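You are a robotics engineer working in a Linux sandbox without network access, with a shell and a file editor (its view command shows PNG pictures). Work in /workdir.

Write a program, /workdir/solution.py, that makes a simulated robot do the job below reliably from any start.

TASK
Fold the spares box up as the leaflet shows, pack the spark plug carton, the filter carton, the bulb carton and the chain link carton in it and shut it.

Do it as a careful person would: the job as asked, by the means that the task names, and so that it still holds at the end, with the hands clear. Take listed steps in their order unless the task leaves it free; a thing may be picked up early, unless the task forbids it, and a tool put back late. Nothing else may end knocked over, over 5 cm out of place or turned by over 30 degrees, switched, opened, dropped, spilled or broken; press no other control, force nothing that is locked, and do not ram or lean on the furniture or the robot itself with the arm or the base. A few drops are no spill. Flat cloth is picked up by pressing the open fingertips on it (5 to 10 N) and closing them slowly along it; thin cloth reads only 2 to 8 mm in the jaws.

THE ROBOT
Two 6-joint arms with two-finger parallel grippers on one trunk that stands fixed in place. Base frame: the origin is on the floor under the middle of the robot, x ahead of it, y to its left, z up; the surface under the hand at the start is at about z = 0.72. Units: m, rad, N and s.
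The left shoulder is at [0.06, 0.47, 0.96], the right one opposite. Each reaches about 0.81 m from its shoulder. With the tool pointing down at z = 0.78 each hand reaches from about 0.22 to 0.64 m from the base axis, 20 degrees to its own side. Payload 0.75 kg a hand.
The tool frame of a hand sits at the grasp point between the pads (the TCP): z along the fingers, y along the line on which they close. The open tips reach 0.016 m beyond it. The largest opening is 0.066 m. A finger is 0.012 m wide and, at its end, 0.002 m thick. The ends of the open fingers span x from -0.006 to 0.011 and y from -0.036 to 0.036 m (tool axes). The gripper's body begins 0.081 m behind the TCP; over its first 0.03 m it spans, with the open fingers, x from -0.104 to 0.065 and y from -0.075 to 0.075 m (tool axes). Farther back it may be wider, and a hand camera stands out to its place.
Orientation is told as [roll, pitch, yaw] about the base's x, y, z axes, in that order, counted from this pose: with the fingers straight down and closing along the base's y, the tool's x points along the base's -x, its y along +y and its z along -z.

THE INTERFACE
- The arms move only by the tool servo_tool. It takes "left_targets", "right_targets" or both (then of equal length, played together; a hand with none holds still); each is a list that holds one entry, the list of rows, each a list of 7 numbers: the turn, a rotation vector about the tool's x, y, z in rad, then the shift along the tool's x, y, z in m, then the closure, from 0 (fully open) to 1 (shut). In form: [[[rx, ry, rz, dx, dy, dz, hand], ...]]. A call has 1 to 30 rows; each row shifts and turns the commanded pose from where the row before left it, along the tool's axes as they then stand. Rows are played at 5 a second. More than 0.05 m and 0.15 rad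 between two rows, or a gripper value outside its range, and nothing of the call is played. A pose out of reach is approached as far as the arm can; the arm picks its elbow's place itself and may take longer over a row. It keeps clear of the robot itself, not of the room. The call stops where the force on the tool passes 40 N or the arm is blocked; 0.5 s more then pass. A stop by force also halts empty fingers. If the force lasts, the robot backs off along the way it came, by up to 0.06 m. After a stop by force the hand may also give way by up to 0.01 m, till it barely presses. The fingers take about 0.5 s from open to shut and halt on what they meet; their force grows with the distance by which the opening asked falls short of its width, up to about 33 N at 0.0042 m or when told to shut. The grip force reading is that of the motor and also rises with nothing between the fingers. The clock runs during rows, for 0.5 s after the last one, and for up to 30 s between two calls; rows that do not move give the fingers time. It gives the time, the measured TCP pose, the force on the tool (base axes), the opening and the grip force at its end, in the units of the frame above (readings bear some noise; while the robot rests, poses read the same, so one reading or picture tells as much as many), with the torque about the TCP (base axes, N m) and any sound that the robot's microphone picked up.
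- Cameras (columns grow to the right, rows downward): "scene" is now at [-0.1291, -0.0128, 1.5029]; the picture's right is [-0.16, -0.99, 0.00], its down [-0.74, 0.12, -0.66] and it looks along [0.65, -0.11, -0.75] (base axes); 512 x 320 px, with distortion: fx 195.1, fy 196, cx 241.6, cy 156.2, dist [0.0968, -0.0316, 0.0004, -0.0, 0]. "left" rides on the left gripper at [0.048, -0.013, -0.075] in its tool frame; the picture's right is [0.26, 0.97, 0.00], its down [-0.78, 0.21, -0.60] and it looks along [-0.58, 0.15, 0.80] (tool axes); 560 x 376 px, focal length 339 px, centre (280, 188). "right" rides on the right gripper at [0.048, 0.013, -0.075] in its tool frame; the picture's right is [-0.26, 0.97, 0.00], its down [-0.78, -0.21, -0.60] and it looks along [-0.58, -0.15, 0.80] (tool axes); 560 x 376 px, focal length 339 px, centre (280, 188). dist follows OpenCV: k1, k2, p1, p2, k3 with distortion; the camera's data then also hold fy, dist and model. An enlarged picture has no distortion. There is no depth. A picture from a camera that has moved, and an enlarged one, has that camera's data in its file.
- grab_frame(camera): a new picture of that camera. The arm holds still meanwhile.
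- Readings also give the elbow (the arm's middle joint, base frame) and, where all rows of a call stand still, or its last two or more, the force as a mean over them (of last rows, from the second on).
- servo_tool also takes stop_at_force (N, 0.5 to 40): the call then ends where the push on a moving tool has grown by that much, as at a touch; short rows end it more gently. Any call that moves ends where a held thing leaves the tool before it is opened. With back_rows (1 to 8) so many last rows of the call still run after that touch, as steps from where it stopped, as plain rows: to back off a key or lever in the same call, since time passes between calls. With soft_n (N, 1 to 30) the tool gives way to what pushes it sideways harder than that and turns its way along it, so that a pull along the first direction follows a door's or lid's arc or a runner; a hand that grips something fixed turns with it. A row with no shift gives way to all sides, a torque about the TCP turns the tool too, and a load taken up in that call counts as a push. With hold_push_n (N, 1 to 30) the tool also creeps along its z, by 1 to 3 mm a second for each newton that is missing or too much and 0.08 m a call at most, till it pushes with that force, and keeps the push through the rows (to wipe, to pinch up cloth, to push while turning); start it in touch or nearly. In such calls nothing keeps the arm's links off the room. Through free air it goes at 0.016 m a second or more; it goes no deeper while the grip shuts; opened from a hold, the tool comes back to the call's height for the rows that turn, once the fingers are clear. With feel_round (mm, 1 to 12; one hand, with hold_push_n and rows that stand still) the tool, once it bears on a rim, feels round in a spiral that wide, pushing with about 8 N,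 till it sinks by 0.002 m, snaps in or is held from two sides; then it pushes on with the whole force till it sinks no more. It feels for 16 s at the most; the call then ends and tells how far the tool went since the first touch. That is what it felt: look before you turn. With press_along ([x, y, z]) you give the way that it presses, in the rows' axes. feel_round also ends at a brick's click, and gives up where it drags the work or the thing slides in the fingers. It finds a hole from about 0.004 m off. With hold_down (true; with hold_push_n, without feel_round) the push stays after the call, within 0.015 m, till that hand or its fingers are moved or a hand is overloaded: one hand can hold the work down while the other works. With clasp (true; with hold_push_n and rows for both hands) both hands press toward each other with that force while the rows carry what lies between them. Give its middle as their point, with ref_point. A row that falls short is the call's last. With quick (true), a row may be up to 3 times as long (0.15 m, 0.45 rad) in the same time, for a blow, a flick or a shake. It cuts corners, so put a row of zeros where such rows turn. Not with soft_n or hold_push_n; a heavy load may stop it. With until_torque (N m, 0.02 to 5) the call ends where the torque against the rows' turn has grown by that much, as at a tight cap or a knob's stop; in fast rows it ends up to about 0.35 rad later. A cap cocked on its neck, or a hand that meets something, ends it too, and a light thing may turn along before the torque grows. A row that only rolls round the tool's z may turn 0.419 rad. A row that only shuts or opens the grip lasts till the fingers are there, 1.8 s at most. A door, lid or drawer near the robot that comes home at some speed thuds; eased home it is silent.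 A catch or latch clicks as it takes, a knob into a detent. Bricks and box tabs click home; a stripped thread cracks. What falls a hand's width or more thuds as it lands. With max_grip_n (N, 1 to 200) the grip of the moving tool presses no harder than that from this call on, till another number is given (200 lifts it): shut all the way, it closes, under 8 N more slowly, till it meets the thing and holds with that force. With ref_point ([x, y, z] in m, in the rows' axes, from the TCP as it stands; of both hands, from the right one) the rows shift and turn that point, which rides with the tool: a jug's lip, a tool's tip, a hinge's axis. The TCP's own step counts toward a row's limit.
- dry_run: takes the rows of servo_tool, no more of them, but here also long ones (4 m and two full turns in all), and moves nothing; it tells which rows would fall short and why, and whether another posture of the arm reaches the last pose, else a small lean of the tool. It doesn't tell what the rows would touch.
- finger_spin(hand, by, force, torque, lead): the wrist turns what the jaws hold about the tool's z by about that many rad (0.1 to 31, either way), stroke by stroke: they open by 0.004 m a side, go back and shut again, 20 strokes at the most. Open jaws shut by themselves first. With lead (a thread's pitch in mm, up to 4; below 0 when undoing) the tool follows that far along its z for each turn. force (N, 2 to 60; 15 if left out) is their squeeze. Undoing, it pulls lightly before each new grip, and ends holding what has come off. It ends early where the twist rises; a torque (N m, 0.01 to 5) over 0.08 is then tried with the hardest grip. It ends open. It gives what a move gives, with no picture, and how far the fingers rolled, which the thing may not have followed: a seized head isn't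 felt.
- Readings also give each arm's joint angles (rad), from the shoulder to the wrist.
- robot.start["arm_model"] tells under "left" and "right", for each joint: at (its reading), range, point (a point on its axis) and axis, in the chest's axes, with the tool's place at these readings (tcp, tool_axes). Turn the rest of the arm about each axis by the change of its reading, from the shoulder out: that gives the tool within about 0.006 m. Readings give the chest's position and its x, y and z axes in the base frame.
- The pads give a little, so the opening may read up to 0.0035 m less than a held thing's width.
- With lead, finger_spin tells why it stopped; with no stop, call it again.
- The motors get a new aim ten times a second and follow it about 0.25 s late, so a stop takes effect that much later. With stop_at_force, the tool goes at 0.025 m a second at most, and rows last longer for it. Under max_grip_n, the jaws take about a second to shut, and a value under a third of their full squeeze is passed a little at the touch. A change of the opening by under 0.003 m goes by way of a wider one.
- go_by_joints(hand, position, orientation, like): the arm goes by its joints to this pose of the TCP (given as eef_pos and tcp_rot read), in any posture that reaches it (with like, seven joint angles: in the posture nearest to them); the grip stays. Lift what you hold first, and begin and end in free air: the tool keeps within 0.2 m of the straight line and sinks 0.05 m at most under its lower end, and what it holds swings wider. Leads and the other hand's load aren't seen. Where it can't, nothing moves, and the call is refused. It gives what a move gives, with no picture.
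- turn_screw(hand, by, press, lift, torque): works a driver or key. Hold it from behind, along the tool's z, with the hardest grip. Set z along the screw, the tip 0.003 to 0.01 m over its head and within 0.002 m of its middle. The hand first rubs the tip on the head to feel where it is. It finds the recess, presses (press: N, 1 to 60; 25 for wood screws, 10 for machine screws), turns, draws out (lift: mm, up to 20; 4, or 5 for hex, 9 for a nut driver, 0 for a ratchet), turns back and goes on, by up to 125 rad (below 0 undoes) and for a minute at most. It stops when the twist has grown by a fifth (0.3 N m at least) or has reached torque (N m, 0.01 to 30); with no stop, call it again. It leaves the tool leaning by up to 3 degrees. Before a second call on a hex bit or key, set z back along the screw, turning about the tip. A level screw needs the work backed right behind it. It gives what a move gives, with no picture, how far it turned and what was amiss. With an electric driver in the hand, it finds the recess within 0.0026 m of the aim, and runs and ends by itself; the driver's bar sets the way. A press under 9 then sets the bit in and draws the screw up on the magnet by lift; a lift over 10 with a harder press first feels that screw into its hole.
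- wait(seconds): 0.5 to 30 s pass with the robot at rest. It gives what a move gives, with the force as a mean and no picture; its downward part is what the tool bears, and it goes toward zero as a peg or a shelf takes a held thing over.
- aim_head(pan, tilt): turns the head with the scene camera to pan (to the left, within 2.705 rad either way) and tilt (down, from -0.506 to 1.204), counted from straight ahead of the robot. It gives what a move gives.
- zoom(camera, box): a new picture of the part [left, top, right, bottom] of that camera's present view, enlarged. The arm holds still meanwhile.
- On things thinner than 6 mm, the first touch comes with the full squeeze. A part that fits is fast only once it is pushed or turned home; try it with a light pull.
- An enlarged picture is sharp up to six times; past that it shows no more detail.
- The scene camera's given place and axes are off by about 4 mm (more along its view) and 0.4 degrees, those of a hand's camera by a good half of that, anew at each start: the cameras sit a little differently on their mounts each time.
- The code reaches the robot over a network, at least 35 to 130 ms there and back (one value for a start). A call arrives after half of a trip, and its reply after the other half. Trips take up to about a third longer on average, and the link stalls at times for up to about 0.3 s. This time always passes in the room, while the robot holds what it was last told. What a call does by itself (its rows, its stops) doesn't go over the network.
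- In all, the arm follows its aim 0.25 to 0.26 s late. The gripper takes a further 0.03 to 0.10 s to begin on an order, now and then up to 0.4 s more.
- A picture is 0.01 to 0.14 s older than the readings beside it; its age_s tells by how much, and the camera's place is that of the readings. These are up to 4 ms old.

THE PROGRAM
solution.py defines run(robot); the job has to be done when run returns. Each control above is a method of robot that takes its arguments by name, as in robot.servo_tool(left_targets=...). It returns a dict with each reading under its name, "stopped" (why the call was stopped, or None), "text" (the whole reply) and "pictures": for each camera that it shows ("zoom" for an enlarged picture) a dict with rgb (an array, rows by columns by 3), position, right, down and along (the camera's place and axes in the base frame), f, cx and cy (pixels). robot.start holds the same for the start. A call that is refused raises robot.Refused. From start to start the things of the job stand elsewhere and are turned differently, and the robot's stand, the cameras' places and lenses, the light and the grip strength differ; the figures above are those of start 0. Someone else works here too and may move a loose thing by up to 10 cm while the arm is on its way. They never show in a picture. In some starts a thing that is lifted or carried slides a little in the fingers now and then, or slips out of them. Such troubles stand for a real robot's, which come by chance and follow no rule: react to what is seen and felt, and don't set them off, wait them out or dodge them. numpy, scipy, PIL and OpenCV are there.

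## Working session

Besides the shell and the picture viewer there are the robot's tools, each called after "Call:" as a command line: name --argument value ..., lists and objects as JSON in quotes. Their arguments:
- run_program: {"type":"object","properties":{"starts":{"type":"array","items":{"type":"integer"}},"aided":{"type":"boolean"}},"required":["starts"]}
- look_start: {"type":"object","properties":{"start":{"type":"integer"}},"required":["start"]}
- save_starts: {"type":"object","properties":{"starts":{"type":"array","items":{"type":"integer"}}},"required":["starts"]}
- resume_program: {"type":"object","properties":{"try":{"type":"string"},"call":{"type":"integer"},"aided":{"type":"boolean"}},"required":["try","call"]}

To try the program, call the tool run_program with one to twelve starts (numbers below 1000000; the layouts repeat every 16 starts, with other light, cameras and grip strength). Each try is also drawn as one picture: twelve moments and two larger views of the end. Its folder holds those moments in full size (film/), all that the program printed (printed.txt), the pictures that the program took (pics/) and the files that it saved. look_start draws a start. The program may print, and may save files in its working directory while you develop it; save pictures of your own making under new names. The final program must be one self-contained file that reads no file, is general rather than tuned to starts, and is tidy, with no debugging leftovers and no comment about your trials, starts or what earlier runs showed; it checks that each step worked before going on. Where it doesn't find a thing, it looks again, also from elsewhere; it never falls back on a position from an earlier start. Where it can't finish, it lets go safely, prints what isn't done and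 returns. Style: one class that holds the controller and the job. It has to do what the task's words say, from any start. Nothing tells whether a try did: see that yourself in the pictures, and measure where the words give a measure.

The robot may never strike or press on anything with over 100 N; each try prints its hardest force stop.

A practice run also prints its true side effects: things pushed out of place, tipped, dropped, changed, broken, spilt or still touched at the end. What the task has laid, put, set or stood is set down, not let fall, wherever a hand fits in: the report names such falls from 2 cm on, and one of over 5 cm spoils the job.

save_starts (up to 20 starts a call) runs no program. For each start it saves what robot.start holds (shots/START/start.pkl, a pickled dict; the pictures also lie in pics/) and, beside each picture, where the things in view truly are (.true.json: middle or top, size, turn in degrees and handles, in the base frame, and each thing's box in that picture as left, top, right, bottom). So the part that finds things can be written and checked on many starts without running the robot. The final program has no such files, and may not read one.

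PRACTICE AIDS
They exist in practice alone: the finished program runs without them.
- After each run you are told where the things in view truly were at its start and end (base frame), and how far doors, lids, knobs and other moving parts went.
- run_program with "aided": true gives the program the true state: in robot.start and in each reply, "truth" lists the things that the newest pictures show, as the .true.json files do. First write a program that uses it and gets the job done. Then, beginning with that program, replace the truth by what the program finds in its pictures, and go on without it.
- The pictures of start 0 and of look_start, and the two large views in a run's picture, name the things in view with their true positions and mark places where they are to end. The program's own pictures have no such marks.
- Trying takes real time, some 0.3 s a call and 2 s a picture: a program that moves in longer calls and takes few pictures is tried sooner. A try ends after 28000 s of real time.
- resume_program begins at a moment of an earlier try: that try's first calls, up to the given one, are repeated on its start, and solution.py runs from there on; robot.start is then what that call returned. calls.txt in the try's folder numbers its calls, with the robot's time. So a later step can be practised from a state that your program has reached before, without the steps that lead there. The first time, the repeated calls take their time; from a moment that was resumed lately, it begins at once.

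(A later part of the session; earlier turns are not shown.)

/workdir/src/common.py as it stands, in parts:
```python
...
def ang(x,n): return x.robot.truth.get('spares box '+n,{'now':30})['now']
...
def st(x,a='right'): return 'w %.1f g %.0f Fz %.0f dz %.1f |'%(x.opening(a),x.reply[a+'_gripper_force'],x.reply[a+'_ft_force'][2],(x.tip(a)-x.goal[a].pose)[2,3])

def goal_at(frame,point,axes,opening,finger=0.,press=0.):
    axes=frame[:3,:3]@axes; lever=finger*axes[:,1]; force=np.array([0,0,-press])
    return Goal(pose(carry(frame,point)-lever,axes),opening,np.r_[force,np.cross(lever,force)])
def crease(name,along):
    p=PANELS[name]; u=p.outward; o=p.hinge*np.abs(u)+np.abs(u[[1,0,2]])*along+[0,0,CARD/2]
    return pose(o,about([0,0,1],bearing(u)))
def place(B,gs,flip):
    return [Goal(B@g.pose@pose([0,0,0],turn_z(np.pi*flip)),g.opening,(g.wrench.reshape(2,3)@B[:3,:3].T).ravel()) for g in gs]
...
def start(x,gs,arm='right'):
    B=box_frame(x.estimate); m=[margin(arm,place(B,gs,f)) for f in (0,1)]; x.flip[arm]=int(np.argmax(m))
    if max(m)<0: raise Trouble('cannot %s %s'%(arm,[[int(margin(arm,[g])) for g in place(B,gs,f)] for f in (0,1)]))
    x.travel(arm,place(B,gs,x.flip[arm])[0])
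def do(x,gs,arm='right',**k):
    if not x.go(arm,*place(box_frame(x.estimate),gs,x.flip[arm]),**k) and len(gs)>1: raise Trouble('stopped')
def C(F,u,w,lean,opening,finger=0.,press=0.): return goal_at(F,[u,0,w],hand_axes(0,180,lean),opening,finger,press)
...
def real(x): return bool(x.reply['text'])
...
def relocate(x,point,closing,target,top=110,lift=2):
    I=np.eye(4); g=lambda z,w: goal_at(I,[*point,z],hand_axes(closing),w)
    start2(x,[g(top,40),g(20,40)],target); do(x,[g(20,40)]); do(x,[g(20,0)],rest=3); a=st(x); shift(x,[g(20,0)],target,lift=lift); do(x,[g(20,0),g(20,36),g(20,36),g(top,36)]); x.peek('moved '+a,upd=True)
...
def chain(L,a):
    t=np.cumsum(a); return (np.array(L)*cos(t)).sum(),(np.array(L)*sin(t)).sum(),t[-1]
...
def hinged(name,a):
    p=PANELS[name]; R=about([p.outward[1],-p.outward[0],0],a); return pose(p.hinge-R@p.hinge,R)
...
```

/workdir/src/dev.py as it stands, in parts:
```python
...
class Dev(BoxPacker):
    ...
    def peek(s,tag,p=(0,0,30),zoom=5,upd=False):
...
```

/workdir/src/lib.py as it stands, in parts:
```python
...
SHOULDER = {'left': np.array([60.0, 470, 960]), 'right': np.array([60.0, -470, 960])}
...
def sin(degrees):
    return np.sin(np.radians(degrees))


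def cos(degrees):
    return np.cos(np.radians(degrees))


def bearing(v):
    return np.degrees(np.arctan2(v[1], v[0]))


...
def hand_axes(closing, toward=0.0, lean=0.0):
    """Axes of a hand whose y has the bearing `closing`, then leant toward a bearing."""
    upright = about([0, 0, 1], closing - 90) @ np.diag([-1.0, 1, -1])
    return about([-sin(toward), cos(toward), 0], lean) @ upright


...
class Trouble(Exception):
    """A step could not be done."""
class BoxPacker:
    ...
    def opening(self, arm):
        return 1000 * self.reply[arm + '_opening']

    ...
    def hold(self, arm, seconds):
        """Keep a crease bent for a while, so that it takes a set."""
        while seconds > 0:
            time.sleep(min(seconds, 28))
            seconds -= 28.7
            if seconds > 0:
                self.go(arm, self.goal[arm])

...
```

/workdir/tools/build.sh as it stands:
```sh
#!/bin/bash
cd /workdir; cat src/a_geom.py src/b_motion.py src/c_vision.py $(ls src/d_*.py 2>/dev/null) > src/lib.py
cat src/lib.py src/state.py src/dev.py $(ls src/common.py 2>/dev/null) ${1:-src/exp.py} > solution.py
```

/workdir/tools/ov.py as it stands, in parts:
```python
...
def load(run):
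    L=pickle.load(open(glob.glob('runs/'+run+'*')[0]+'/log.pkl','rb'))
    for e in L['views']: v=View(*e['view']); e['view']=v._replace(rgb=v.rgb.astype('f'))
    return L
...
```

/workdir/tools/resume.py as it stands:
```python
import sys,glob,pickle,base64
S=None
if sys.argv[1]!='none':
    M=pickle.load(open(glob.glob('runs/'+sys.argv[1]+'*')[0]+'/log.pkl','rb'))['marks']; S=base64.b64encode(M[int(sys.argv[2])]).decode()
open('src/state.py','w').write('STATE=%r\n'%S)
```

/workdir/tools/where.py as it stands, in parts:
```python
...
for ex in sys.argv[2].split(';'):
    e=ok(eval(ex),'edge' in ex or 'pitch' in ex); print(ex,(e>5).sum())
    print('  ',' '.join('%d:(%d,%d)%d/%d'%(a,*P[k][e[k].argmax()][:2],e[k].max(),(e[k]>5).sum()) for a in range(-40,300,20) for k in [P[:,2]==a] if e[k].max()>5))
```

Call:
resume_program --try "041_start15" --call 228 --aided true

```text
start 15: the program ran to its end; ended at 733 s after 20 calls; force stops 0; side effects: none; picture: runs/043_start15/film.png
truly, at the start (base frame, m): spares box middle [0.487, -0.185, 0.721], turned 144.0 degrees; spark plug carton middle [0.494, 0.061, 0.731], turned -153.0 degrees; spares box inside top [0.486, -0.187, 0.723], turned 144.0 degrees; filter carton middle [0.563, 0.143, 0.731], turned 45.0 degrees; bulb carton middle [0.716, 0.28, 0.73], turned 124.0 degrees; chain link carton middle [0.64, 0.278, 0.729], turned 122.0 degrees; spares box right side middle [0.398, -0.12, 0.721], turned to 0.0 degrees (shut 90.0, open 0.0); spares box right back ear middle [0.342, -0.197, 0.721], turned to 0.0 degrees (shut 90.0, open 0.0); spares box right front ear middle [0.456, -0.042, 0.721], turned to -0.0 degrees (shut 90.0, open 0.0); spares box right lid wing middle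 [0.294, -0.279, 0.721], turned to 0.0 degrees (shut 90.0, open 0.0); spares box back wall middle [0.43, -0.263, 0.721], turned to -0.0 degrees (shut 90.0, open 0.0); spares box front wall middle [0.544, -0.108, 0.721], turned to -0.0 degrees (shut 90.0, open 0.0); spares box wall top middle [0.56, -0.086, 0.721], turned to -0.0 degrees (shut 90.0, open 0.0); spares box lid middle [0.376, -0.335, 0.721], turned to -0.0 degrees (shut 90.0, open 0.0); spares box inner wall middle [0.576, -0.065, 0.721], turned to -0.0 degrees (shut 90.0, open 0.0); spares box left side middle [0.576, -0.251, 0.721], turned to 0.0 degrees (shut 90.0, open 0.0)
truly, at the end (base frame, m): spares box middle [0.397, -0.085, 0.721], turned -177.0 degrees; spark plug carton middle [0.494, 0.061, 0.731], turned -153.0 degrees; spares box inside top [0.397, -0.087, 0.723], turned -177.0 degrees; filter carton middle [0.563, 0.143, 0.731], turned 45.0 degrees; bulb carton middle [0.716, 0.28, 0.73], turned 124.0 degrees; spares box wall top middle [0.393, -0.016, 0.77], turned to 81.2 degrees (shut 90.0, open 0.0); spares box lid middle [0.398, -0.092, 0.766], turned to 95.3 degrees (shut 90.0, open 0.0); spares box inner wall middle [0.394, -0.02, 0.747], turned to 99.1 degrees (shut 90.0, open 0.0); spares box lid flap middle [0.394, -0.024, 0.743], turned to 82.8 degrees (shut 90.0, open 0.0); spares box front wall middle [0.393, -0.013, 0.746], turned to 89.6 degrees (shut 90.0, open 0.0); spares box right front ear middle [0.336, -0.02, 0.746], turned to 89.6 degrees (shut 90.0, open 0.0); spares box right lid wing middle [0.315, -0.095, 0.748], turned to 87.8 degrees (shut 90.0, open 0.0); spares box right side middle [0.311, -0.09, 0.746], turned to 89.8 degrees (shut 90.0, open 0.0);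 spares box left lid wing middle [0.48, -0.085, 0.748], turned to 87.8 degrees (shut 90.0, open 0.0); spares box left side middle [0.484, -0.08, 0.746], turned to 89.8 degrees (shut 90.0, open 0.0); spares box back wall middle [0.402, -0.157, 0.746], turned to 87.5 degrees (shut 90.0, open 0.0)
truly, parts that move: spares box right side turns from 90 (shut) to 0 (open) degrees: 0 at the start, 0 to 89.8 on the way, 89.8 at the end; spares box right back ear turns from 90 (shut) to 0 (open) degrees: 0 at the start, 0 to 90 on the way, 89.7 at the end; spares box right front ear turns from 90 (shut) to 0 (open) degrees: -0 at the start, -0 to 89.6 on the way, 89.6 at the end; spares box right lid wing turns from 90 (shut) to 0 (open) degrees: 0 at the start, 0 to 87.8 on the way, 87.8 at the end; spares box back wall turns from 90 (shut) to 0 (open) degrees: -0 at the start, -0 to 90.5 on the way, 87.5 at the end; spares box front wall turns from 90 (shut) to 0 (open) degrees: -0 at the start, -0 to 89.6 on the way, 89.6 at the end; spares box wall top turns from 90 (shut) to 0 (open) degrees: -0 at the start, -0 to 81.2 on the way, 81.2 at the end; spares box lid turns from 90 (shut) to 0 (open) degrees: -0 at the start, -0 to 95.4 on the way, 95.3 at the end
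    230 l err [ 1.2  1.  -1.8] rot [-0.  -0.2 -0.4] F [-6.3 10.2 -0.7] w 54.0 g 0
# 231 to moved [-2.4 -5.8  0. ] tilt 0 bw=90 lbe=90 llw=87 ls=89 l=53 lf=54 rbe=90 rlw=87 rs=89 wt=78
    232 l err [-1.4 -3.   0.8] rot [-0.3 -0.2 -0.1] F [  7.1 -12.4   3.6] w 33.1 g 1
# 233 fold moved [-3.9  1.3  0. ] tilt 0 bw=86 fw=90 iw=101 lbe=89 llw=87 l=69 lf=85 rbe=89 rlw=87 wt=78
    234 l err [-3.6 -1.3  2.8] rot [0.2 0.  0.1] F [-2.9  4.4  0.6] w 35.8 g 1
# 235 down1 moved [-4.9  1.3  0. ] tilt 0 bw=86 fw=90 iw=101 lbe=89 llw=87 l=77 lf=86 rbe=89 rfe=90 wt=78
    236 l err [-4.6  1.7 10.5] rot [1.  0.6 0. ] F [-2.   1.8  1.1] w 37.2 g 2
# 237 down moved [-4.9  1.3  0. ] tilt 0 bw=86 fw=90 iw=99 lbe=89 l=79 lf=92 rbe=89 rfe=90 rlw=87 wt=80
    238 l err [1.4 0.5 1. ] rot [ 0.1 -0.1 -0.4] F [-0.7  1.7  7. ] w 60.2 g 1
# 239 home moved [-2.4 -5.8 -1. ] tilt 0 bw=88 fw=90 iw=99 lbe=90 l=95 lf=83 rfe=90 rlw=88 rs=90 wt=81
    240 r err [ 0.8 -1.  -2. ] rot [-0.5 -0.2  0.1] F [ 0.2 -0.6 -3.9] w 66.0 g 0
    241 l err [ 1.1 -0.5 -2.7] rot [-0.3 -0.2 -0.2] F [-1.8  2.4 -3.3] w 60.0 g 0
# 242 left moved [-1.5 -6.9 -1. ] tilt 0 fw=90 iw=99 llw=88 ls=90 l=95 lf=83 rfe=90 rlw=88 rs=90 wt=81
    243 l err [ 0.2 -1.3 -4.3] rot [-0.4 -0.2  0.1] F [-0.6 -1.6 -4.7] w 60.0 g 0
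# 244 left moved [-1.5 -6.9 -1. ] tilt 0 fw=90 iw=99 llw=88 ls=90 l=95 lf=83 rfe=90 rlw=88 rs=90 wt=81
    245 l err [-1.3 -1.2  0.2] rot [0.  0.1 0.2] F [  6.5 -12.3   0.4] w 60.0 g 0
# 246 left moved [-1.5 -6.9 -1. ] tilt 0 fw=90 iw=99 llw=88 ls=90 l=95 lf=83 rfe=90 rlw=88 rs=90 wt=81
    247 l err [-0.   1.4 -0.4] rot [0.2 0.2 0. ] F [ 1.3 -4.2  0.1] w 60.0 g 0
# 248 later moved [-1.5 -6.9 -1. ] tilt 0 fw=90 iw=99 llw=88 ls=90 l=95 lf=83 rfe=90 rlw=88 rs=90 wt=81
```

```bash
cd /workdir
cat >> src/common.py <<'E'
def front_pitch(x,s=1,top=90,hold=12,press=5,a=85):
    H=np.array([s*86.6,68.4,0]); u=np.array([-s*sin(a),cos(a),0]); I=np.eye(4)
    M=lambda w,z: goal_at(I,H+38*u+[0,0,z],hand_axes(bearing(u)+90),w); N=goal_at(I,[s*48.6,68.4,24],hand_axes(90 if s<0 else 270),0)
    up=[place(hinged('front',-t),[N],0)[0]._replace(wrench=np.r_[0,0,-press,0,0,0.]) for t in np.linspace(0,top,int(top/10)+2)]
    if x is None: return [M(40,110)]+up
    start(x,[M(40,110)]+up); do(x,[M(40,24)]); do(x,[M(0,24)],rest=3); a=st(x); do(x,up[:5],speed=80); x.peek('half '+a+st(x),(0,-70,60),3); do(x,up[5:],speed=80); x.hold('right',hold); x.peek('pitched '+st(x),(0,-70,60),3)
    do(x,[g._replace(wrench=g.wrench/2) for g in up[::-1]],speed=80); do(x,[M(40,24),M(40,24),M(40,110)]); x.peek('pitch done',(0,-70,30),3.5,upd=True)
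def front_roll(x,a0,top=66):
    F=crease('front',0); r=32; L=[48,6.9,r]
    def H(a,w,dr=0,up=0,P=0): u,z,t=chain([48,6.9,r+dr],a); return C(F,u,z+up,t-90,w,0,P)
    def Tp(a,l,w,f,P=6,du=0): u,z,t=chain(L,a); return C(F,u+1.4*sin(t)+du,z-1.4*cos(t),l,w,f*w/2,P)
    h=(top+2)/2; come=[H((a0,0,0),44,30,30),H((a0,0,0),44,22),H((a0,0,0),44)]; shut=[H((a0,0,0),0)]
    roll=[H(a,0,0,0,3) for a in ((70,5,5),(86,12,12),(88,24,24),(88,h,h))]
    push=[Tp((88,h+1,h+1),top,10,1,5,-1),Tp((88,h+3,h+3),top-10,24,1,6,-2),Tp((88,h+6,h+6),top-25,28,1,7,-3),Tp((88,44,44),15,24,1,7,-4),Tp((88,46,46),-12,18,1,7,-5)]
    swap=[Tp((88,46,46),-12,9,1,7,-5),Tp((88,46,46),-12,0,1,7,-5),Tp((88,46,46),14,0,1,7,-5)]+[Tp((88,46,46),14,w,-1,7,-6) for w in (8,16,24,32,40,48,56)]
    down=[Tp((88,52,52),6,56,-1,7,-7),Tp((88,58,58),0,48,-1,7,-7),Tp((89,64,64),0,36,-1,7,-7)]
    O=lambda w,z: C(F,-3,z,0,w,w/2)
    pinch=[O(28,27),O(28,11)]; pinch2=[C(F,-11,12,0,0)]*4; click=[C(F,-9,11,0,0),C(F,-9,10,7,0,0,5)]
    off=[C(F,-10,19,0,30),C(F,-10,110,0,30)]
    if x is None: return come+roll+push+swap+down+pinch+click+off
    start(x,come+roll+push+swap+down+pinch+off); do(x,come,speed=100); do(x,shut,rest=3); a=st(x)
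    if real(x) and not 1<x.opening('right')<8: x.peek(a); raise Trouble('grip')
    for n,g in (('roll',roll),('push',push),('swap',swap),('down',down),('pinch',pinch),('pinch2',pinch2),('click',click)):
        do(x,g,speed=55,rest=1); x.peek(n+' '+st(x),F[:3,3]+[0,0,30],7)
    do(x,off); x.peek('front done',upd=True)
E
for L in 15 6; do python3 tools/where.py $L "front_pitch(None,1);front_pitch(None,-1);front_roll(None,45);pitch(None,40)"; done; python3 tools/maps.py; cat tools/maps.py; ls tmp
```

```text
front_pitch(None,1) 464
   -40:(400,-300)10/7 -20:(380,-320)29/80 0:(380,-260)39/101 20:(400,-260)19/56
front_pitch(None,-1) 284
   -20:(400,-320)15/12 0:(420,-280)31/60 20:(460,-200)23/73
front_roll(None,45) 747
   -40:(400,-300)5/1 -20:(380,-280)19/20 0:(380,-280)26/71 20:(380,-260)32/100 40:(360,-220)36/74 60:(380,-280)7/15 160:(340,-340)11/11 180:(340,-300)19/29 200:(380,-280)31/32 220:(420,-260)28/36
pitch(None,40) 1508
   -40:(380,-300)20/44 -20:(360,-220)26/58 0:(420,-280)36/76 20:(460,-260)52/101 40:(440,-260)51/132 60:(460,-260)43/97 80:(460,-220)30/65 100:(440,-140)18/30 160:(420,-140)12/22 180:(360,-100)27/57 200:(320,-80)37/40 220:(340,-60)35/40 240:(340,-80)20/4
front_pitch(None,1) 314
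   -20:(320,-240)13/8 0:(320,-240)31/56 20:(320,-200)34/60 40:(280,-220)17/27
front_pitch(None,-1) 131
   0:(340,-240)17/12 20:(360,-200)34/28 40:(360,-140)18/32
front_roll(None,45) 142
   0:(300,-200)20/19 20:(300,-180)27/30 40:(360,-160)27/26 60:(360,-180)6/2 180:(260,-260)10/2 200:(340,-200)6/1 220:(400,-160)9/3
pitch(None,40) 839
   -40:(320,-240)8/4 -20:(300,-220)14/9 0:(340,-220)26/36 20:(360,-200)37/56 40:(400,-180)53/87 60:(380,-180)50/85 80:(380,-160)40/57 100:(340,-100)30/57 120:(300,-40)17/18 180:(300,-20)14/12 200:(280,0)11/2 220:(300,20)7/1
0 0.234; 1 0.175; 2 0.176; 3 0.171; 4 0.216; 5 0.173; 6 0.181; 7 0.172; 8 0.184; 9 0.182; 10 0.18; 11 0.273; 12 0.178; 13 0.181; 14 0.179; 15 0.273; import sys,json,glob; sys.path.insert(0,'src')
from kin import *
from PIL import Image
def proj(c,P):
    d=P-c['position']; z=d@c['along']; x=d@c['right']/z; y=d@c['down']/z; r2=x*x+y*y; k=1+c['dist'][0]*r2+c['dist'][1]*r2*r2
    return c['cx']+c['f']*x*k-.5, c['cy']+c['fy']*y*k-.5
S=380; out=[]
for s in range(16):
    c=pickle.load(open(f'shots/{s}/start.pkl','rb'))['pictures']['scene']
    ys,xs=np.meshgrid(0.5-np.arange(int(1.15*S))/S,0.85-np.arange(int(.75*S))/S)
    u,v=proj(c,np.stack([xs,ys,0*xs+.72],-1)); im=cv2.remap(c['rgb'],u.astype('f'),v.astype('f'),cv2.INTER_CUBIC)
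    px=lambda x,y:(int((.5-y)*S),int((.85-x)*S))
    for r in (.6,.7): cv2.circle(im,px(.06,.47),int(r*S),(255,0,0),1)
    cv2.circle(im,px(.06,-.47),int(.6*S),(0,0,255),1)
    for x in np.arange(.2,.85,.1):
        for y in np.arange(-.6,.5,.1): cv2.circle(im,px(x,y),2 if abs(y)<.01 else 1,(0,255,0),-1)
    cv2.putText(im,str(s),(5,20),0,.7,(255,255,0),2); out.append(im)
    X=np.arange(.05,.3,.001); u,v=proj(c,np.stack([X,0*X-.2,0*X+.833],-1)); g=cv2.remap(c['rgb'].astype('f'),u[None].astype('f'),v[None].astype('f'),1)[0,:,0]; print(s,X[np.argmax(np.diff(g))].round(3),end='; ')
Image.fromarray(np.vstack([np.hstack(out[i:i+4]) for i in range(0,16,4)])).save('tmp/m.png')
cal1.pkl
dry.pkl
dry.txt
f00.png
f01.png
f02.png
f03.png
f04.png
f05.png
f06.png
f07.png
f08.png
f09.png
f10.png
f11.png
f12.png
f13.png
f14.png
f15.png
f16.png
f17.png
f18.png
f19.png
f20.png
f21.png
f22.png
f23.png
m.png
m2.png
maps.png
s00_left.png
s00_right.png
s00_scene.png
s01_left.png
s01_right.png
s01_scene.png
s02_left.png
s02_right.png
s02_scene.png
s03_left.png
s03_right.png
s03_scene.png
s04_left.png
s04_right.png
s04_scene.png
s05_left.png
s05_right.png
s05_scene.png
s06_left.png
s06_right.png
s06_scene.png
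s07_left.png
s07_right.png
s07_scene.png
s08_left.png
s08_right.png
s08_scene.png
s09_left.png
s09_right.png
s09_scene.png
s10_left.png
s10_right.png
s10_scene.png
s11_left.png
s11_right.png
s11_scene.png
s12_left.png
s12_right.png
s12_scene.png
s13_left.png
s13_right.png
s13_scene.png
s14_left.png
s14_right.png
s14_scene.png
s15_left.png
s15_right.png
s15_scene.png
```

View /workdir/tmp/m.png

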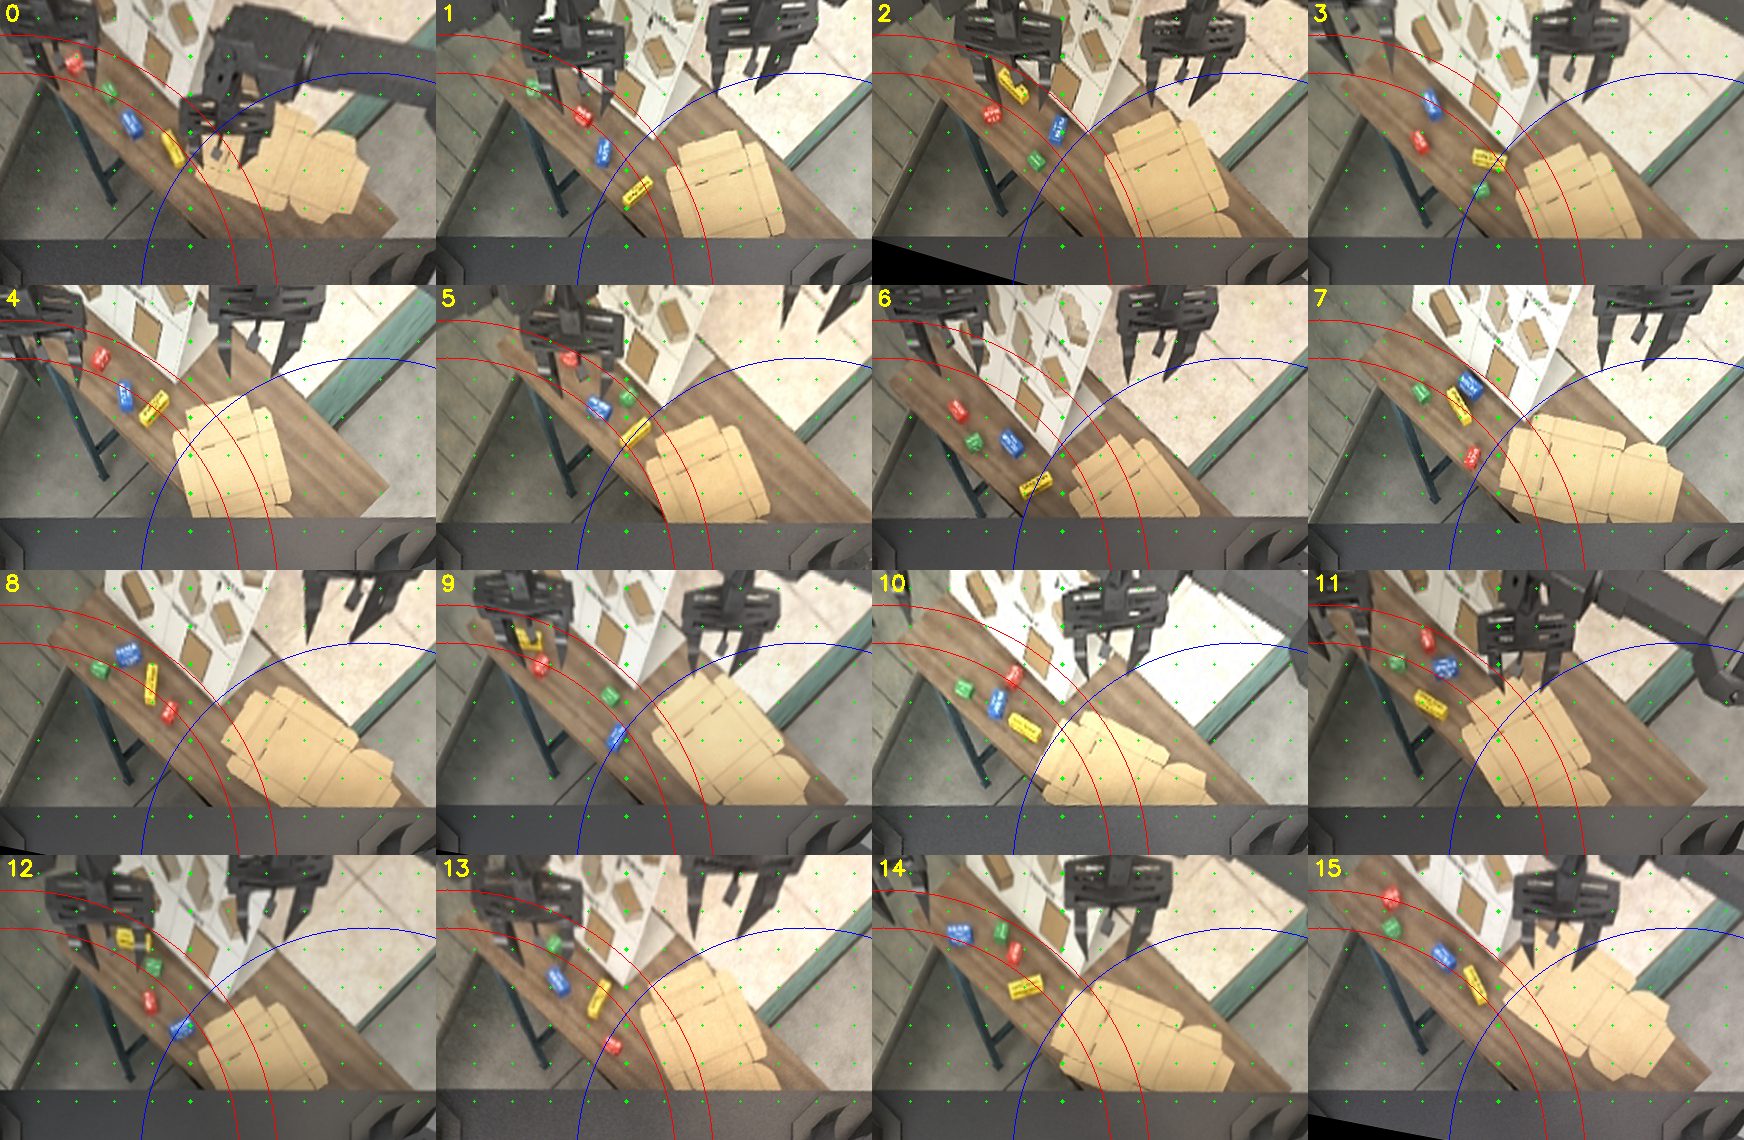

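```bash
cd /workdir; cat > tmp/col.py <<'E'
import sys,json,glob,pickle; sys.path.insert(0,'src')
from lib import *
from PIL import Image
def proj(c,P):
    d=P-c['position']; z=d@c['along']; x=d@c['right']/z; y=d@c['down']/z; r2=x*x+y*y; k=1+c['dist'][0]*r2+c['dist'][1]*r2*r2
    return c['cx']+c['f']*x*k-.5, c['cy']+c['fy']*y*k-.5
for s in range(16):
    c=pickle.load(open(f'shots/{s}/start.pkl','rb'))['pictures']['scene']
    tr={t['name']:t for f in glob.glob(f'shots/{s}/pics/*.true.json') for t in json.load(open(f))['things']}
    o=''
    for n in ('spark plug','filter','bulb','chain link'):
        t=tr.get(n+' carton')
        if t:
            d=1000*np.array(t['centre'])-SHOULDER['left']; o+=' %s %d/%d'%(n[0],np.hypot(*d[:2]),abs((t['yaw']-bearing(d)+90)%180-90))
    b=tr.get('spares box'); l=tr.get('box leaflet')
    print(s,o,b and (b['centre'][:2],b['yaw']),l and (l['centre'][:2],l['yaw']),np.round(c['position'],2),round(c['f']))
E
python3 tmp/col.py; cat runs/028*/printed.txt | grep '^#'
```

```text
0  s 588/73 f 565/68 b 645/38 c 608/61 ([0.462, -0.184], 158.0) ([0.779, 0.088], -136.0) [-0.13 -0.01  1.5 ] 195
1  s 569/12 f 559/36 b 594/88 c 598/74 ([0.324, -0.259], 108.0) ([0.695, 0.03], -131.0) [-0.13  0.01  1.5 ] 219
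2  s 649/76 f 632/27 b 559/41 c 536/88 ([0.372, -0.27], 114.0) None [-0.13 -0.02  1.51] 254
3  s 581/52 f 590/54 b 492/61 c 515/13 ([0.29, -0.215], 115.0) ([0.676, 0.053], -135.0) [-0.13 -0.    1.49] 222
4  s 585/1 f 566/39 b 622/12 c 675/55 ([0.362, -0.111], 105.0) None [-0.14  0.    1.49] 246
5  s 632/3 f 610/78 b 679/76 c 684/1 ([0.322, -0.216], 113.0) ([0.746, -0.018], -135.0) [-0.13 -0.01  1.5 ] 208
6  s 478/2 f 498/85 b 491/63 c 440/28 ([0.265, -0.197], 127.0) ([0.613, 0.09], -138.0) [-0.14  0.01  1.48] 221
7  s 592/68 f 651/83 b 519/27 c 569/65 ([0.363, -0.183], 166.0) None [-0.13  0.    1.5 ] 266
8  s 600/31 f 629/41 b 577/20 c 567/89 ([0.368, -0.262], 147.0) None [-0.12 -0.01  1.51] 218
9  s 632/78 f 565/25 b 583/13 c 622/88 ([0.398, -0.249], 130.0) None [-0.13 -0.01  1.51] 233
10  s 518/77 f 518/17 b 602/1 c 514/86 ([0.308, -0.108], 153.0) None [-0.13  0.01  1.5 ] 198
11  s 523/87 f 624/42 b 665/41 c 584/69 ([0.389, -0.078], 121.0) None [-0.13  0.01  1.49] 200
12  s 647/69 f 560/7 b 543/54 c 619/61 ([0.289, -0.202], 122.0) ([0.676, -0.018], -135.0) [-0.14 -0.    1.49] 193
13  s 562/20 f 528/68 b 515/61 c 603/7 ([0.377, -0.202], 115.0) None [-0.13  0.01  1.5 ] 218
14  s 567/33 f 604/68 b 620/15 c 652/16 ([0.36, -0.146], 157.0) None [-0.14 -0.02  1.49] 241
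15  s 596/70 f 599/78 b 682/39 c 610/39 ([0.487, -0.185], 144.0) None [-0.13 -0.01  1.51] 264
# 78 rolled w 1.9 g 33 Fz 6 dz -0.5 |w 1.9 g 33 Fz 5 dz -1.1 | moved [-2.   0.3  0. ] tilt 0 ls=81 rbe=-1 rfe=-1 rs=132
# 80 pushed w 32.6 g 2 Fz 9 dz 0.8 | moved [-4.   0.6  0. ] tilt 0 ls=81 rbe=-3 rfe=-3 rs=137
# 82 released moved [-18.1   0.8  -1. ] tilt 0 ls=81 rbe=-1 rfe=-1 rs=81
# 87 rolled w 1.9 g 32 Fz 3 dz -1.8 |w 1.9 g 33 Fz 5 dz -1.8 | moved [-0.3 -2.   0. ] tilt 0 ls=132 rbe=-1 rfe=-1 rs=81
# 89 pushed w 31.9 g 1 Fz -0 dz -1.8 | moved [27.2 -0.8  1. ] tilt 0 lbe=-1 lfe=-1 ls=86 rbe=-1 rfe=-1 rs=81
# 91 released moved [25.  -1.5  1. ] tilt 0 lbe=-1 lfe=-1 ls=80 rbe=-1 rs=81
# 96 pinched w 3.1 g 0 Fz 10 dz 1.5 | moved [-35.4  45.1  37. ] tilt 0 iw=1 lbe=-1 lfe=127 ls=78 rbe=-1 rfe=-1 rs=80
# 98 ear done moved [-41.2  47.   35. ] tilt 0 iw=1 lbe=-1 lfe=74 ls=76 rbe=-1 rfe=-1 rs=80
# 103 pinched w 6.7 g 18 Fz 17 dz 1.3 | moved [ 13.1  19.3 -20. ] tilt 0 fw=1 iw=1 lbe=-1 lfe=74 ls=76 rbe=-1 rfe=133 rs=75
# 105 ear done moved [ 18.7  22.3 -18. ] tilt 0 iw=1 lbe=-1 lfe=74 ls=76 rbe=-1 rfe=77 rs=72
# 111 pinched w 7.0 g 24 Fz 24 dz 1.3 | moved [  4.7 -24.5  17. ] tilt 1 bw=1 lbe=-1 ls=76 rbe=143 rfe=77 rlw=1 rs=71
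# 113 ear done moved [  3.  -25.9  15. ] tilt 0 lbe=-1 lfe=73 ls=76 rbe=79 rfe=76 rlw=1 rs=67
# 119 pinched w 6.0 g 11 Fz 20 dz 1.0 | moved [-3.3 -3.8 -4. ] tilt 0 lbe=142 lfe=73 ls=83 rbe=79 rfe=76 rs=67
# 121 ear done moved [-6.8 -4.7 -3. ] tilt 0 lbe=85 lfe=73 ls=79 rbe=79 rfe=76 rs=67
```

```bash
cd /workdir; python3 tools/resume.py 027 73; cat > src/exp.py <<'E'
def experiment(x):
    x.flip={}; x.loud=False; I=np.eye(4)
    def mk(s,e,a,r):
        out=np.array([0,e,0.]); inn=np.array([-s,0,0.]); H=np.array([s*86.6,e*68.4,0])
        n=lambda p:-cos(p)*inn+sin(p)*out; An=H+r*(sin(a)*inn+cos(a)*out)-1.5*n(a)
        return H,lambda p,w,z,F,t=6: goal_at(I,An+[0,0,z],hand_axes(bearing(n(p)),bearing(-n(p)),t),w,-w/2,F)
    H,g=mk(-1,-1,143,43)
    start(x,[g(44,10,110,0),g(163,10,2,0)]); do(x,[g(110,10,110,0),g(110,10,14,0)]); do(x,[g(110,10,2,0),g(110,10,2,24)],speed=50); do(x,[g(160,10,2,24)],speed=80); x.peek('twist 50 '+st(x),H)
    do(x,[g(110,10,2,24)],speed=80); do(x,[g(110,10,110,0)]); x.peek('twist back',upd=True)
    do(x,[g(44,66,110,0),g(44,66,14,0)]); do(x,[g(44,66,2,0),g(44,66,2,24)],speed=50)
    for p,w,t in ((60,66,6),(80,60,6),(100,47,6),(120,34,6),(140,21,4),(155,8,2)): do(x,[g(p,w,2,24,t)],speed=80); x.peek('sweep %d '%p+st(x),H)
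    do(x,[g(150,24,2,12),g(140,46,2,12),g(130,66,2,12),g(130,66,4,0),g(130,66,110,0)]); x.peek('done',upd=True)
    H,g=mk(1,-1,100,36)
    start(x,[g(40,60,110,0),g(163,10,2,0)]); do(x,[g(40,60,14,0)]); do(x,[g(40,60,2,0),g(40,60,2,24)],speed=50)
    for p,w,t in ((55,40,6),(72,24,5),(92,8,3)): do(x,[g(p,w,2,24,t)],speed=80); x.peek('stage1 %d '%p+st(x),H)
    do(x,[g(80,50,2,12),g(80,50,4,0),g(80,50,110,0)]); x.peek('done',upd=True)
    H,g=mk(1,-1,146,40)
    do(x,[g(96,66,110,0),g(96,66,14,0)]); do(x,[g(96,66,2,0),g(96,66,2,24)],speed=50)
    for p,w,t in ((108,44,6),(124,25,5),(142,5,3)): do(x,[g(p,w,2,24,t)],speed=80); x.peek('stage2 %d '%p+st(x),H)
    x.hold('right',10); do(x,[g(130,40,2,12),g(118,66,2,12),g(118,66,4,0),g(118,66,110,0)]); x.peek('done',upd=True)
E
bash tools/build.sh; python3 tools/mock.py 15 | tail -5
```

```text
t 58.000000000000014 []
left [-0.24, -0.23, 1.98, -0.0, 1.4, -0.24] [-0.24, -0.23, 1.98, -0.0, 1.4, -0.24]
right [0.4, 0.39, 1.23, -0.18, 0.61, -2.71] [0.73, 0.89, 1.79, 0.1, 1.11, 0.55]
```

Call:
resume_program --try "027_start15" --call 73 --aided true

```text
start 15: the program ran to its end; ended at 321 s after 45 calls; force stops 1, the hardest at 44 N; side effects: none; picture: runs/044_start15/film.png
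truly, at the start (base frame, m): spares box middle [0.487, -0.185, 0.721], turned 144.0 degrees; spark plug carton middle [0.494, 0.061, 0.731], turned -153.0 degrees; spares box inside top [0.486, -0.187, 0.723], turned 144.0 degrees; filter carton middle [0.563, 0.143, 0.731], turned 45.0 degrees; bulb carton middle [0.716, 0.28, 0.73], turned 124.0 degrees; chain link carton middle [0.64, 0.278, 0.729], turned 122.0 degrees; spares box right side middle [0.398, -0.12, 0.721], turned to 0.0 degrees (shut 90.0, open 0.0); spares box right back ear middle [0.342, -0.197, 0.721], turned to 0.0 degrees (shut 90.0, open 0.0); spares box right front ear middle [0.456, -0.042, 0.721], turned to -0.0 degrees (shut 90.0, open 0.0); spares box right lid wing middle [0.294, -0.279, 0.721], turned to 0.0 degrees (shut 90.0, open 0.0); spares box back wall middle [0.43, -0.263, 0.721], turned to -0.0 degrees (shut 90.0, open 0.0); spares box front wall middle [0.544, -0.108, 0.721], turned to -0.0 degrees (shut 90.0, open 0.0); spares box wall top middle [0.56, -0.086, 0.721], turned to -0.0 degrees (shut 90.0, open 0.0); spares box lid middle [0.376, -0.335, 0.721], turned to -0.0 degrees (shut 90.0, open 0.0); spares box inner wall middle [0.576, -0.065, 0.721], turned to -0.0 degrees (shut 90.0, open 0.0); spares box left side middle [0.576, -0.251, 0.721], turned to 0.0 degrees (shut 90.0, open 0.0)
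truly, at the end (base frame, m): spares box middle [0.41, -0.35, 0.722], turned 165.0 degrees; spark plug carton middle [0.494, 0.061, 0.731], turned -153.0 degrees; spares box inside top [0.41, -0.352, 0.723], turned 165.0 degrees; filter carton middle [0.563, 0.143, 0.731], turned 45.0 degrees; bulb carton middle [0.716, 0.28, 0.73], turned 124.0 degrees; chain link carton middle [0.64, 0.278, 0.729], turned 122.0 degrees; spares box right front ear middle [0.335, -0.228, 0.736], turned to -1.2 degrees (shut 90.0, open 0.0); spares box front wall middle [0.436, -0.258, 0.722], turned to 0.6 degrees (shut 90.0, open 0.0); spares box right side middle [0.309, -0.322, 0.737], turned to 39.6 degrees (shut 90.0, open 0.0); spares box wall top middle [0.443, -0.231, 0.722], turned to 1.1 degrees (shut 90.0, open 0.0); spares box left front ear middle [0.498, -0.285, 0.749], turned to 52.9 degrees (shut 90.0, open 0.0); spares box inner wall middle [0.45, -0.205, 0.723], turned to 0.9 degrees (shut 90.0, open 0.0); spares box left side middle [0.497, -0.374, 0.745], turned to 80.5 degrees (shut 90.0, open 0.0); spares box right back ear middle [0.283, -0.414, 0.737], turned to -0.5 degrees (shut 90.0, open 0.0); spares box back wall middle [0.385, -0.442, 0.722], turned to -0.0 degrees (shut 90.0, open 0.0); spares box left back ear middle [0.472, -0.466, 0.745], turned to -0.3 degrees (shut 90.0, open 0.0)
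truly, parts that move: spares box right side turns from 90 (shut) to 0 (open) degrees: 0 at the start, -0.7 to 136.7 on the way, 39.6 at the end; spares box right back ear turns from 90 (shut) to 0 (open) degrees: 0 at the start, -3.9 to 0.4 on the way, -0.5 at the end; spares box right front ear turns from 90 (shut) to 0 (open) degrees: -0 at the start, -3.2 to 1 on the way, -1.2 at the end; spares box right lid wing turns from 90 (shut) to 0 (open) degrees: 0 at the start, 0 to 0.2 on the way, 0.2 at the end; spares box back wall turns from 90 (shut) to 0 (open) degrees: -0 at the start, -0.2 to 1.8 on the way, -0 at the end; spares box front wall turns from 90 (shut) to 0 (open) degrees: -0 at the start, -1 to 2.1 on the way, 0.6 at the end; spares box wall top turns from 90 (shut) to 0 (open) degrees: -0 at the start, -0.3 to 1.2 on the way, 1.1 at the end; spares box lid turns from 90 (shut) to 0 (open) degrees: -0 at the start, -0 to 0.2 on the way, 0 at the end
# 78 twist 50 w 9.4 g 0 Fz 23 dz 0.6 | moved [-0.2 -1.   0. ] tilt 0 ls=78 rbe=-1 rfe=-1 rs=81
# 81 twist back moved [-0.8  1.1  0. ] tilt 0 ls=78 rbe=-1 rfe=-1 rs=81
# 85 sweep 60 w 66.0 g 0 Fz 21 dz 1.1 | moved [0. 0. 0.] tilt 0 lfe=7 ls=92 rbe=-1 rfe=-1 rs=81
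# 87 sweep 80 w 64.1 g 12 Fz 16 dz 2.4 | moved [-1.4 10.3 10. ] tilt 0 fw=-1 iw=1 lfe=12 ls=102 rbe=-1 rfe=-1 rs=81
# 89 sweep 100 w 48.7 g 6 Fz 11 dz 1.4 | moved [-31.3  39.3  35. ] tilt 0 iw=1 lfe=13 ls=99 rbe=-1 rfe=-1 rs=81
# 91 sweep 120 w 35.3 g 5 Fz 10 dz 1.8 | moved [-70.4  54.6  61. ] tilt 0 iw=1 lfe=20 ls=96 rbe=-1 rfe=-1 rs=81
# 93 sweep 140 w 20.9 g 0 Fz 16 dz 1.6 | moved [-83.5  54.6  67. ] tilt 0 iw=1 lfe=67 ls=88 rbe=-1 rfe=-1 rs=81
# 95 sweep 155 w 8.4 g 4 Fz 15 dz 1.2 | moved [-85.2  56.9  67. ] tilt 0 iw=1 lfe=103 ls=82 rbe=-1 rfe=-1 rs=81
# 97 done moved [-89.5  61.7  65. ] tilt 0 iw=1 lfe=53 ls=80 rbe=-1 rfe=-1 rs=81
   STOP stopped in row 4 (right hand): the force on the tool passed its limit at 44 N (the readings are from after the stop); the commanded pose is now the measured one
# 102 stage1 55 w 39.8 g 0 Fz 6 dz 3.1 | moved [-40.8   0.7  -1. ] tilt 7 bw=2 fw=2 iw=1 lfe=53 ls=80 rbe=-1 rs=17 wt=1
# 104 stage1 72 w 23.8 g 0 Fz -1 dz 4.6 | moved [-39.   -1.9  -1. ] tilt 0 fw=1 iw=1 lfe=53 ls=80 rfe=-1 rs=18 wt=1
# 106 stage1 92 w 7.9 g 0 Fz -1 dz 4.8 | moved [-39.3  -0.9  -1. ] tilt 0 fw=1 iw=1 lfe=53 ls=80 rfe=-1 rs=22 wt=1
# 108 done moved [-40.5   7.1   0. ] tilt 0 fw=1 iw=1 lfe=53 ls=80 rfe=-1 rs=39 wt=1
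# 112 stage2 108 w 43.7 g 0 Fz -4 dz 1.4 | moved [-0.3  1.   0. ] tilt 0 fw=1 iw=1 lfe=53 ls=80 rfe=-1 rs=40 wt=1
# 114 stage2 124 w 24.5 g 0 Fz -4 dz 1.7 | moved [-0.3  1.   0. ] tilt 0 fw=1 iw=1 lfe=53 ls=80 rfe=-1 rs=40 wt=1
# 116 stage2 142 w 4.8 g 0 Fz -4 dz 1.6 | moved [-0.3  1.   0. ] tilt 0 fw=1 iw=1 lfe=53 ls=80 rfe=-1 rs=40 wt=1
# 118 done moved [0.7 1.2 1. ] tilt 0 fw=1 iw=1 lfe=53 ls=80 rfe=-1 rs=40 wt=1
```

```bash
cd /workdir; cat >> src/common.py <<'E'
def ear(x,s,e,hold=10,end=146,press=24,peeks=False):
    out=np.array([0,e,0.]); inn=np.array([-s,0,0.]); H=np.array([s*86.6,e*68.4,0]); I=np.eye(4)
    n=lambda p:-cos(p)*inn+sin(p)*out; d=lambda p: sin(p)*inn+cos(p)*out; An=H+44*d(end)-1.5*n(end)
    def g(p,w,z,F,t=4,k=0): v=-t*n(p)-k*d(p); return goal_at(I,An+[0,0,z],hand_axes(bearing(n(p)),bearing(v),np.linalg.norm(v)),w,-w/2,F)
    come=[g(44,66,110,0,4,20),g(44,66,14,0,4,20)]; down=[g(44,66,3.5,0,4,20),g(44,66,3.5,press,4,20)]
    sweep=[g(p,w,2+k/14,press,t,k) for p,w,t,k in ((60,66,4,20),(80,60,4,14),(100,48,5,8),(120,34,5,0),(136,20,4,0),(end+3,4,2,0))]
    off=[g(end-8,24,2,14),g(end-20,46,2,14),g(end-36,66,2,12),g(end-36,66,4,0),g(end-36,66,110,0)]
    if x is None: return come+sweep+off
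    start(x,come+sweep+off); do(x,come); do(x,down,speed=50)
    if peeks:
        for q in sweep[:-1]: do(x,[q],speed=80); x.peek('sweep '+st(x),H)
    do(x,sweep[-1:] if peeks else sweep,speed=80,rest=1); x.hold('right',hold); x.peek('pinched '+st(x),H); do(x,off,speed=100); x.peek('ear done',upd=True)
E
cat > src/exp.py <<'E'
def experiment(x):
    x.flip={}; x.loud=False
    ear(x,-1,-1,peeks=True); ear(x,1,-1); ear(x,1,1); ear(x,-1,1)
    relocate(x,[-86.6,0],0,[405,-265,208]); front_pitch(x,1,a=ang(x,'right back ear') if real(x) else 85); front_roll(x,ang(x,'front wall') if real(x) else 45)
E
sed -i "s/'edge' in ex or 'pitch' in ex/ex[:4] in('edge','pitc')/" tools/where.py; python3 tools/where.py 15 "front_pitch(None,1);front_pitch(None,-1)"; bash tools/build.sh; python3 tools/mock.py 15 | tail -5
```

```text
front_pitch(None,1) 836
   -40:(400,-300)10/6 -20:(360,-300)24/66 0:(380,-240)42/140 20:(300,-160)40/148 40:(280,-140)24/44 200:(380,-320)5/1 220:(480,-220)19/15 240:(520,-180)15/3
front_pitch(None,-1) 598
   -20:(380,-300)10/5 0:(420,-100)29/87 20:(380,-120)41/130 40:(360,-80)24/53 180:(240,-440)7/2 200:(300,-380)11/6 220:(400,-300)21/13 240:(480,-220)16/2
t 170.69999999999996 []
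left [-0.24, -0.23, 1.98, -0.0, 1.4, -0.24] [-0.24, -0.23, 1.98, -0.0, 1.4, -0.24]
right [0.15, 0.21, 1.23, -1.02, 0.31, -2.49] [1.24, 0.96, 2.09, 1.04, 2.04, 0.95]
```

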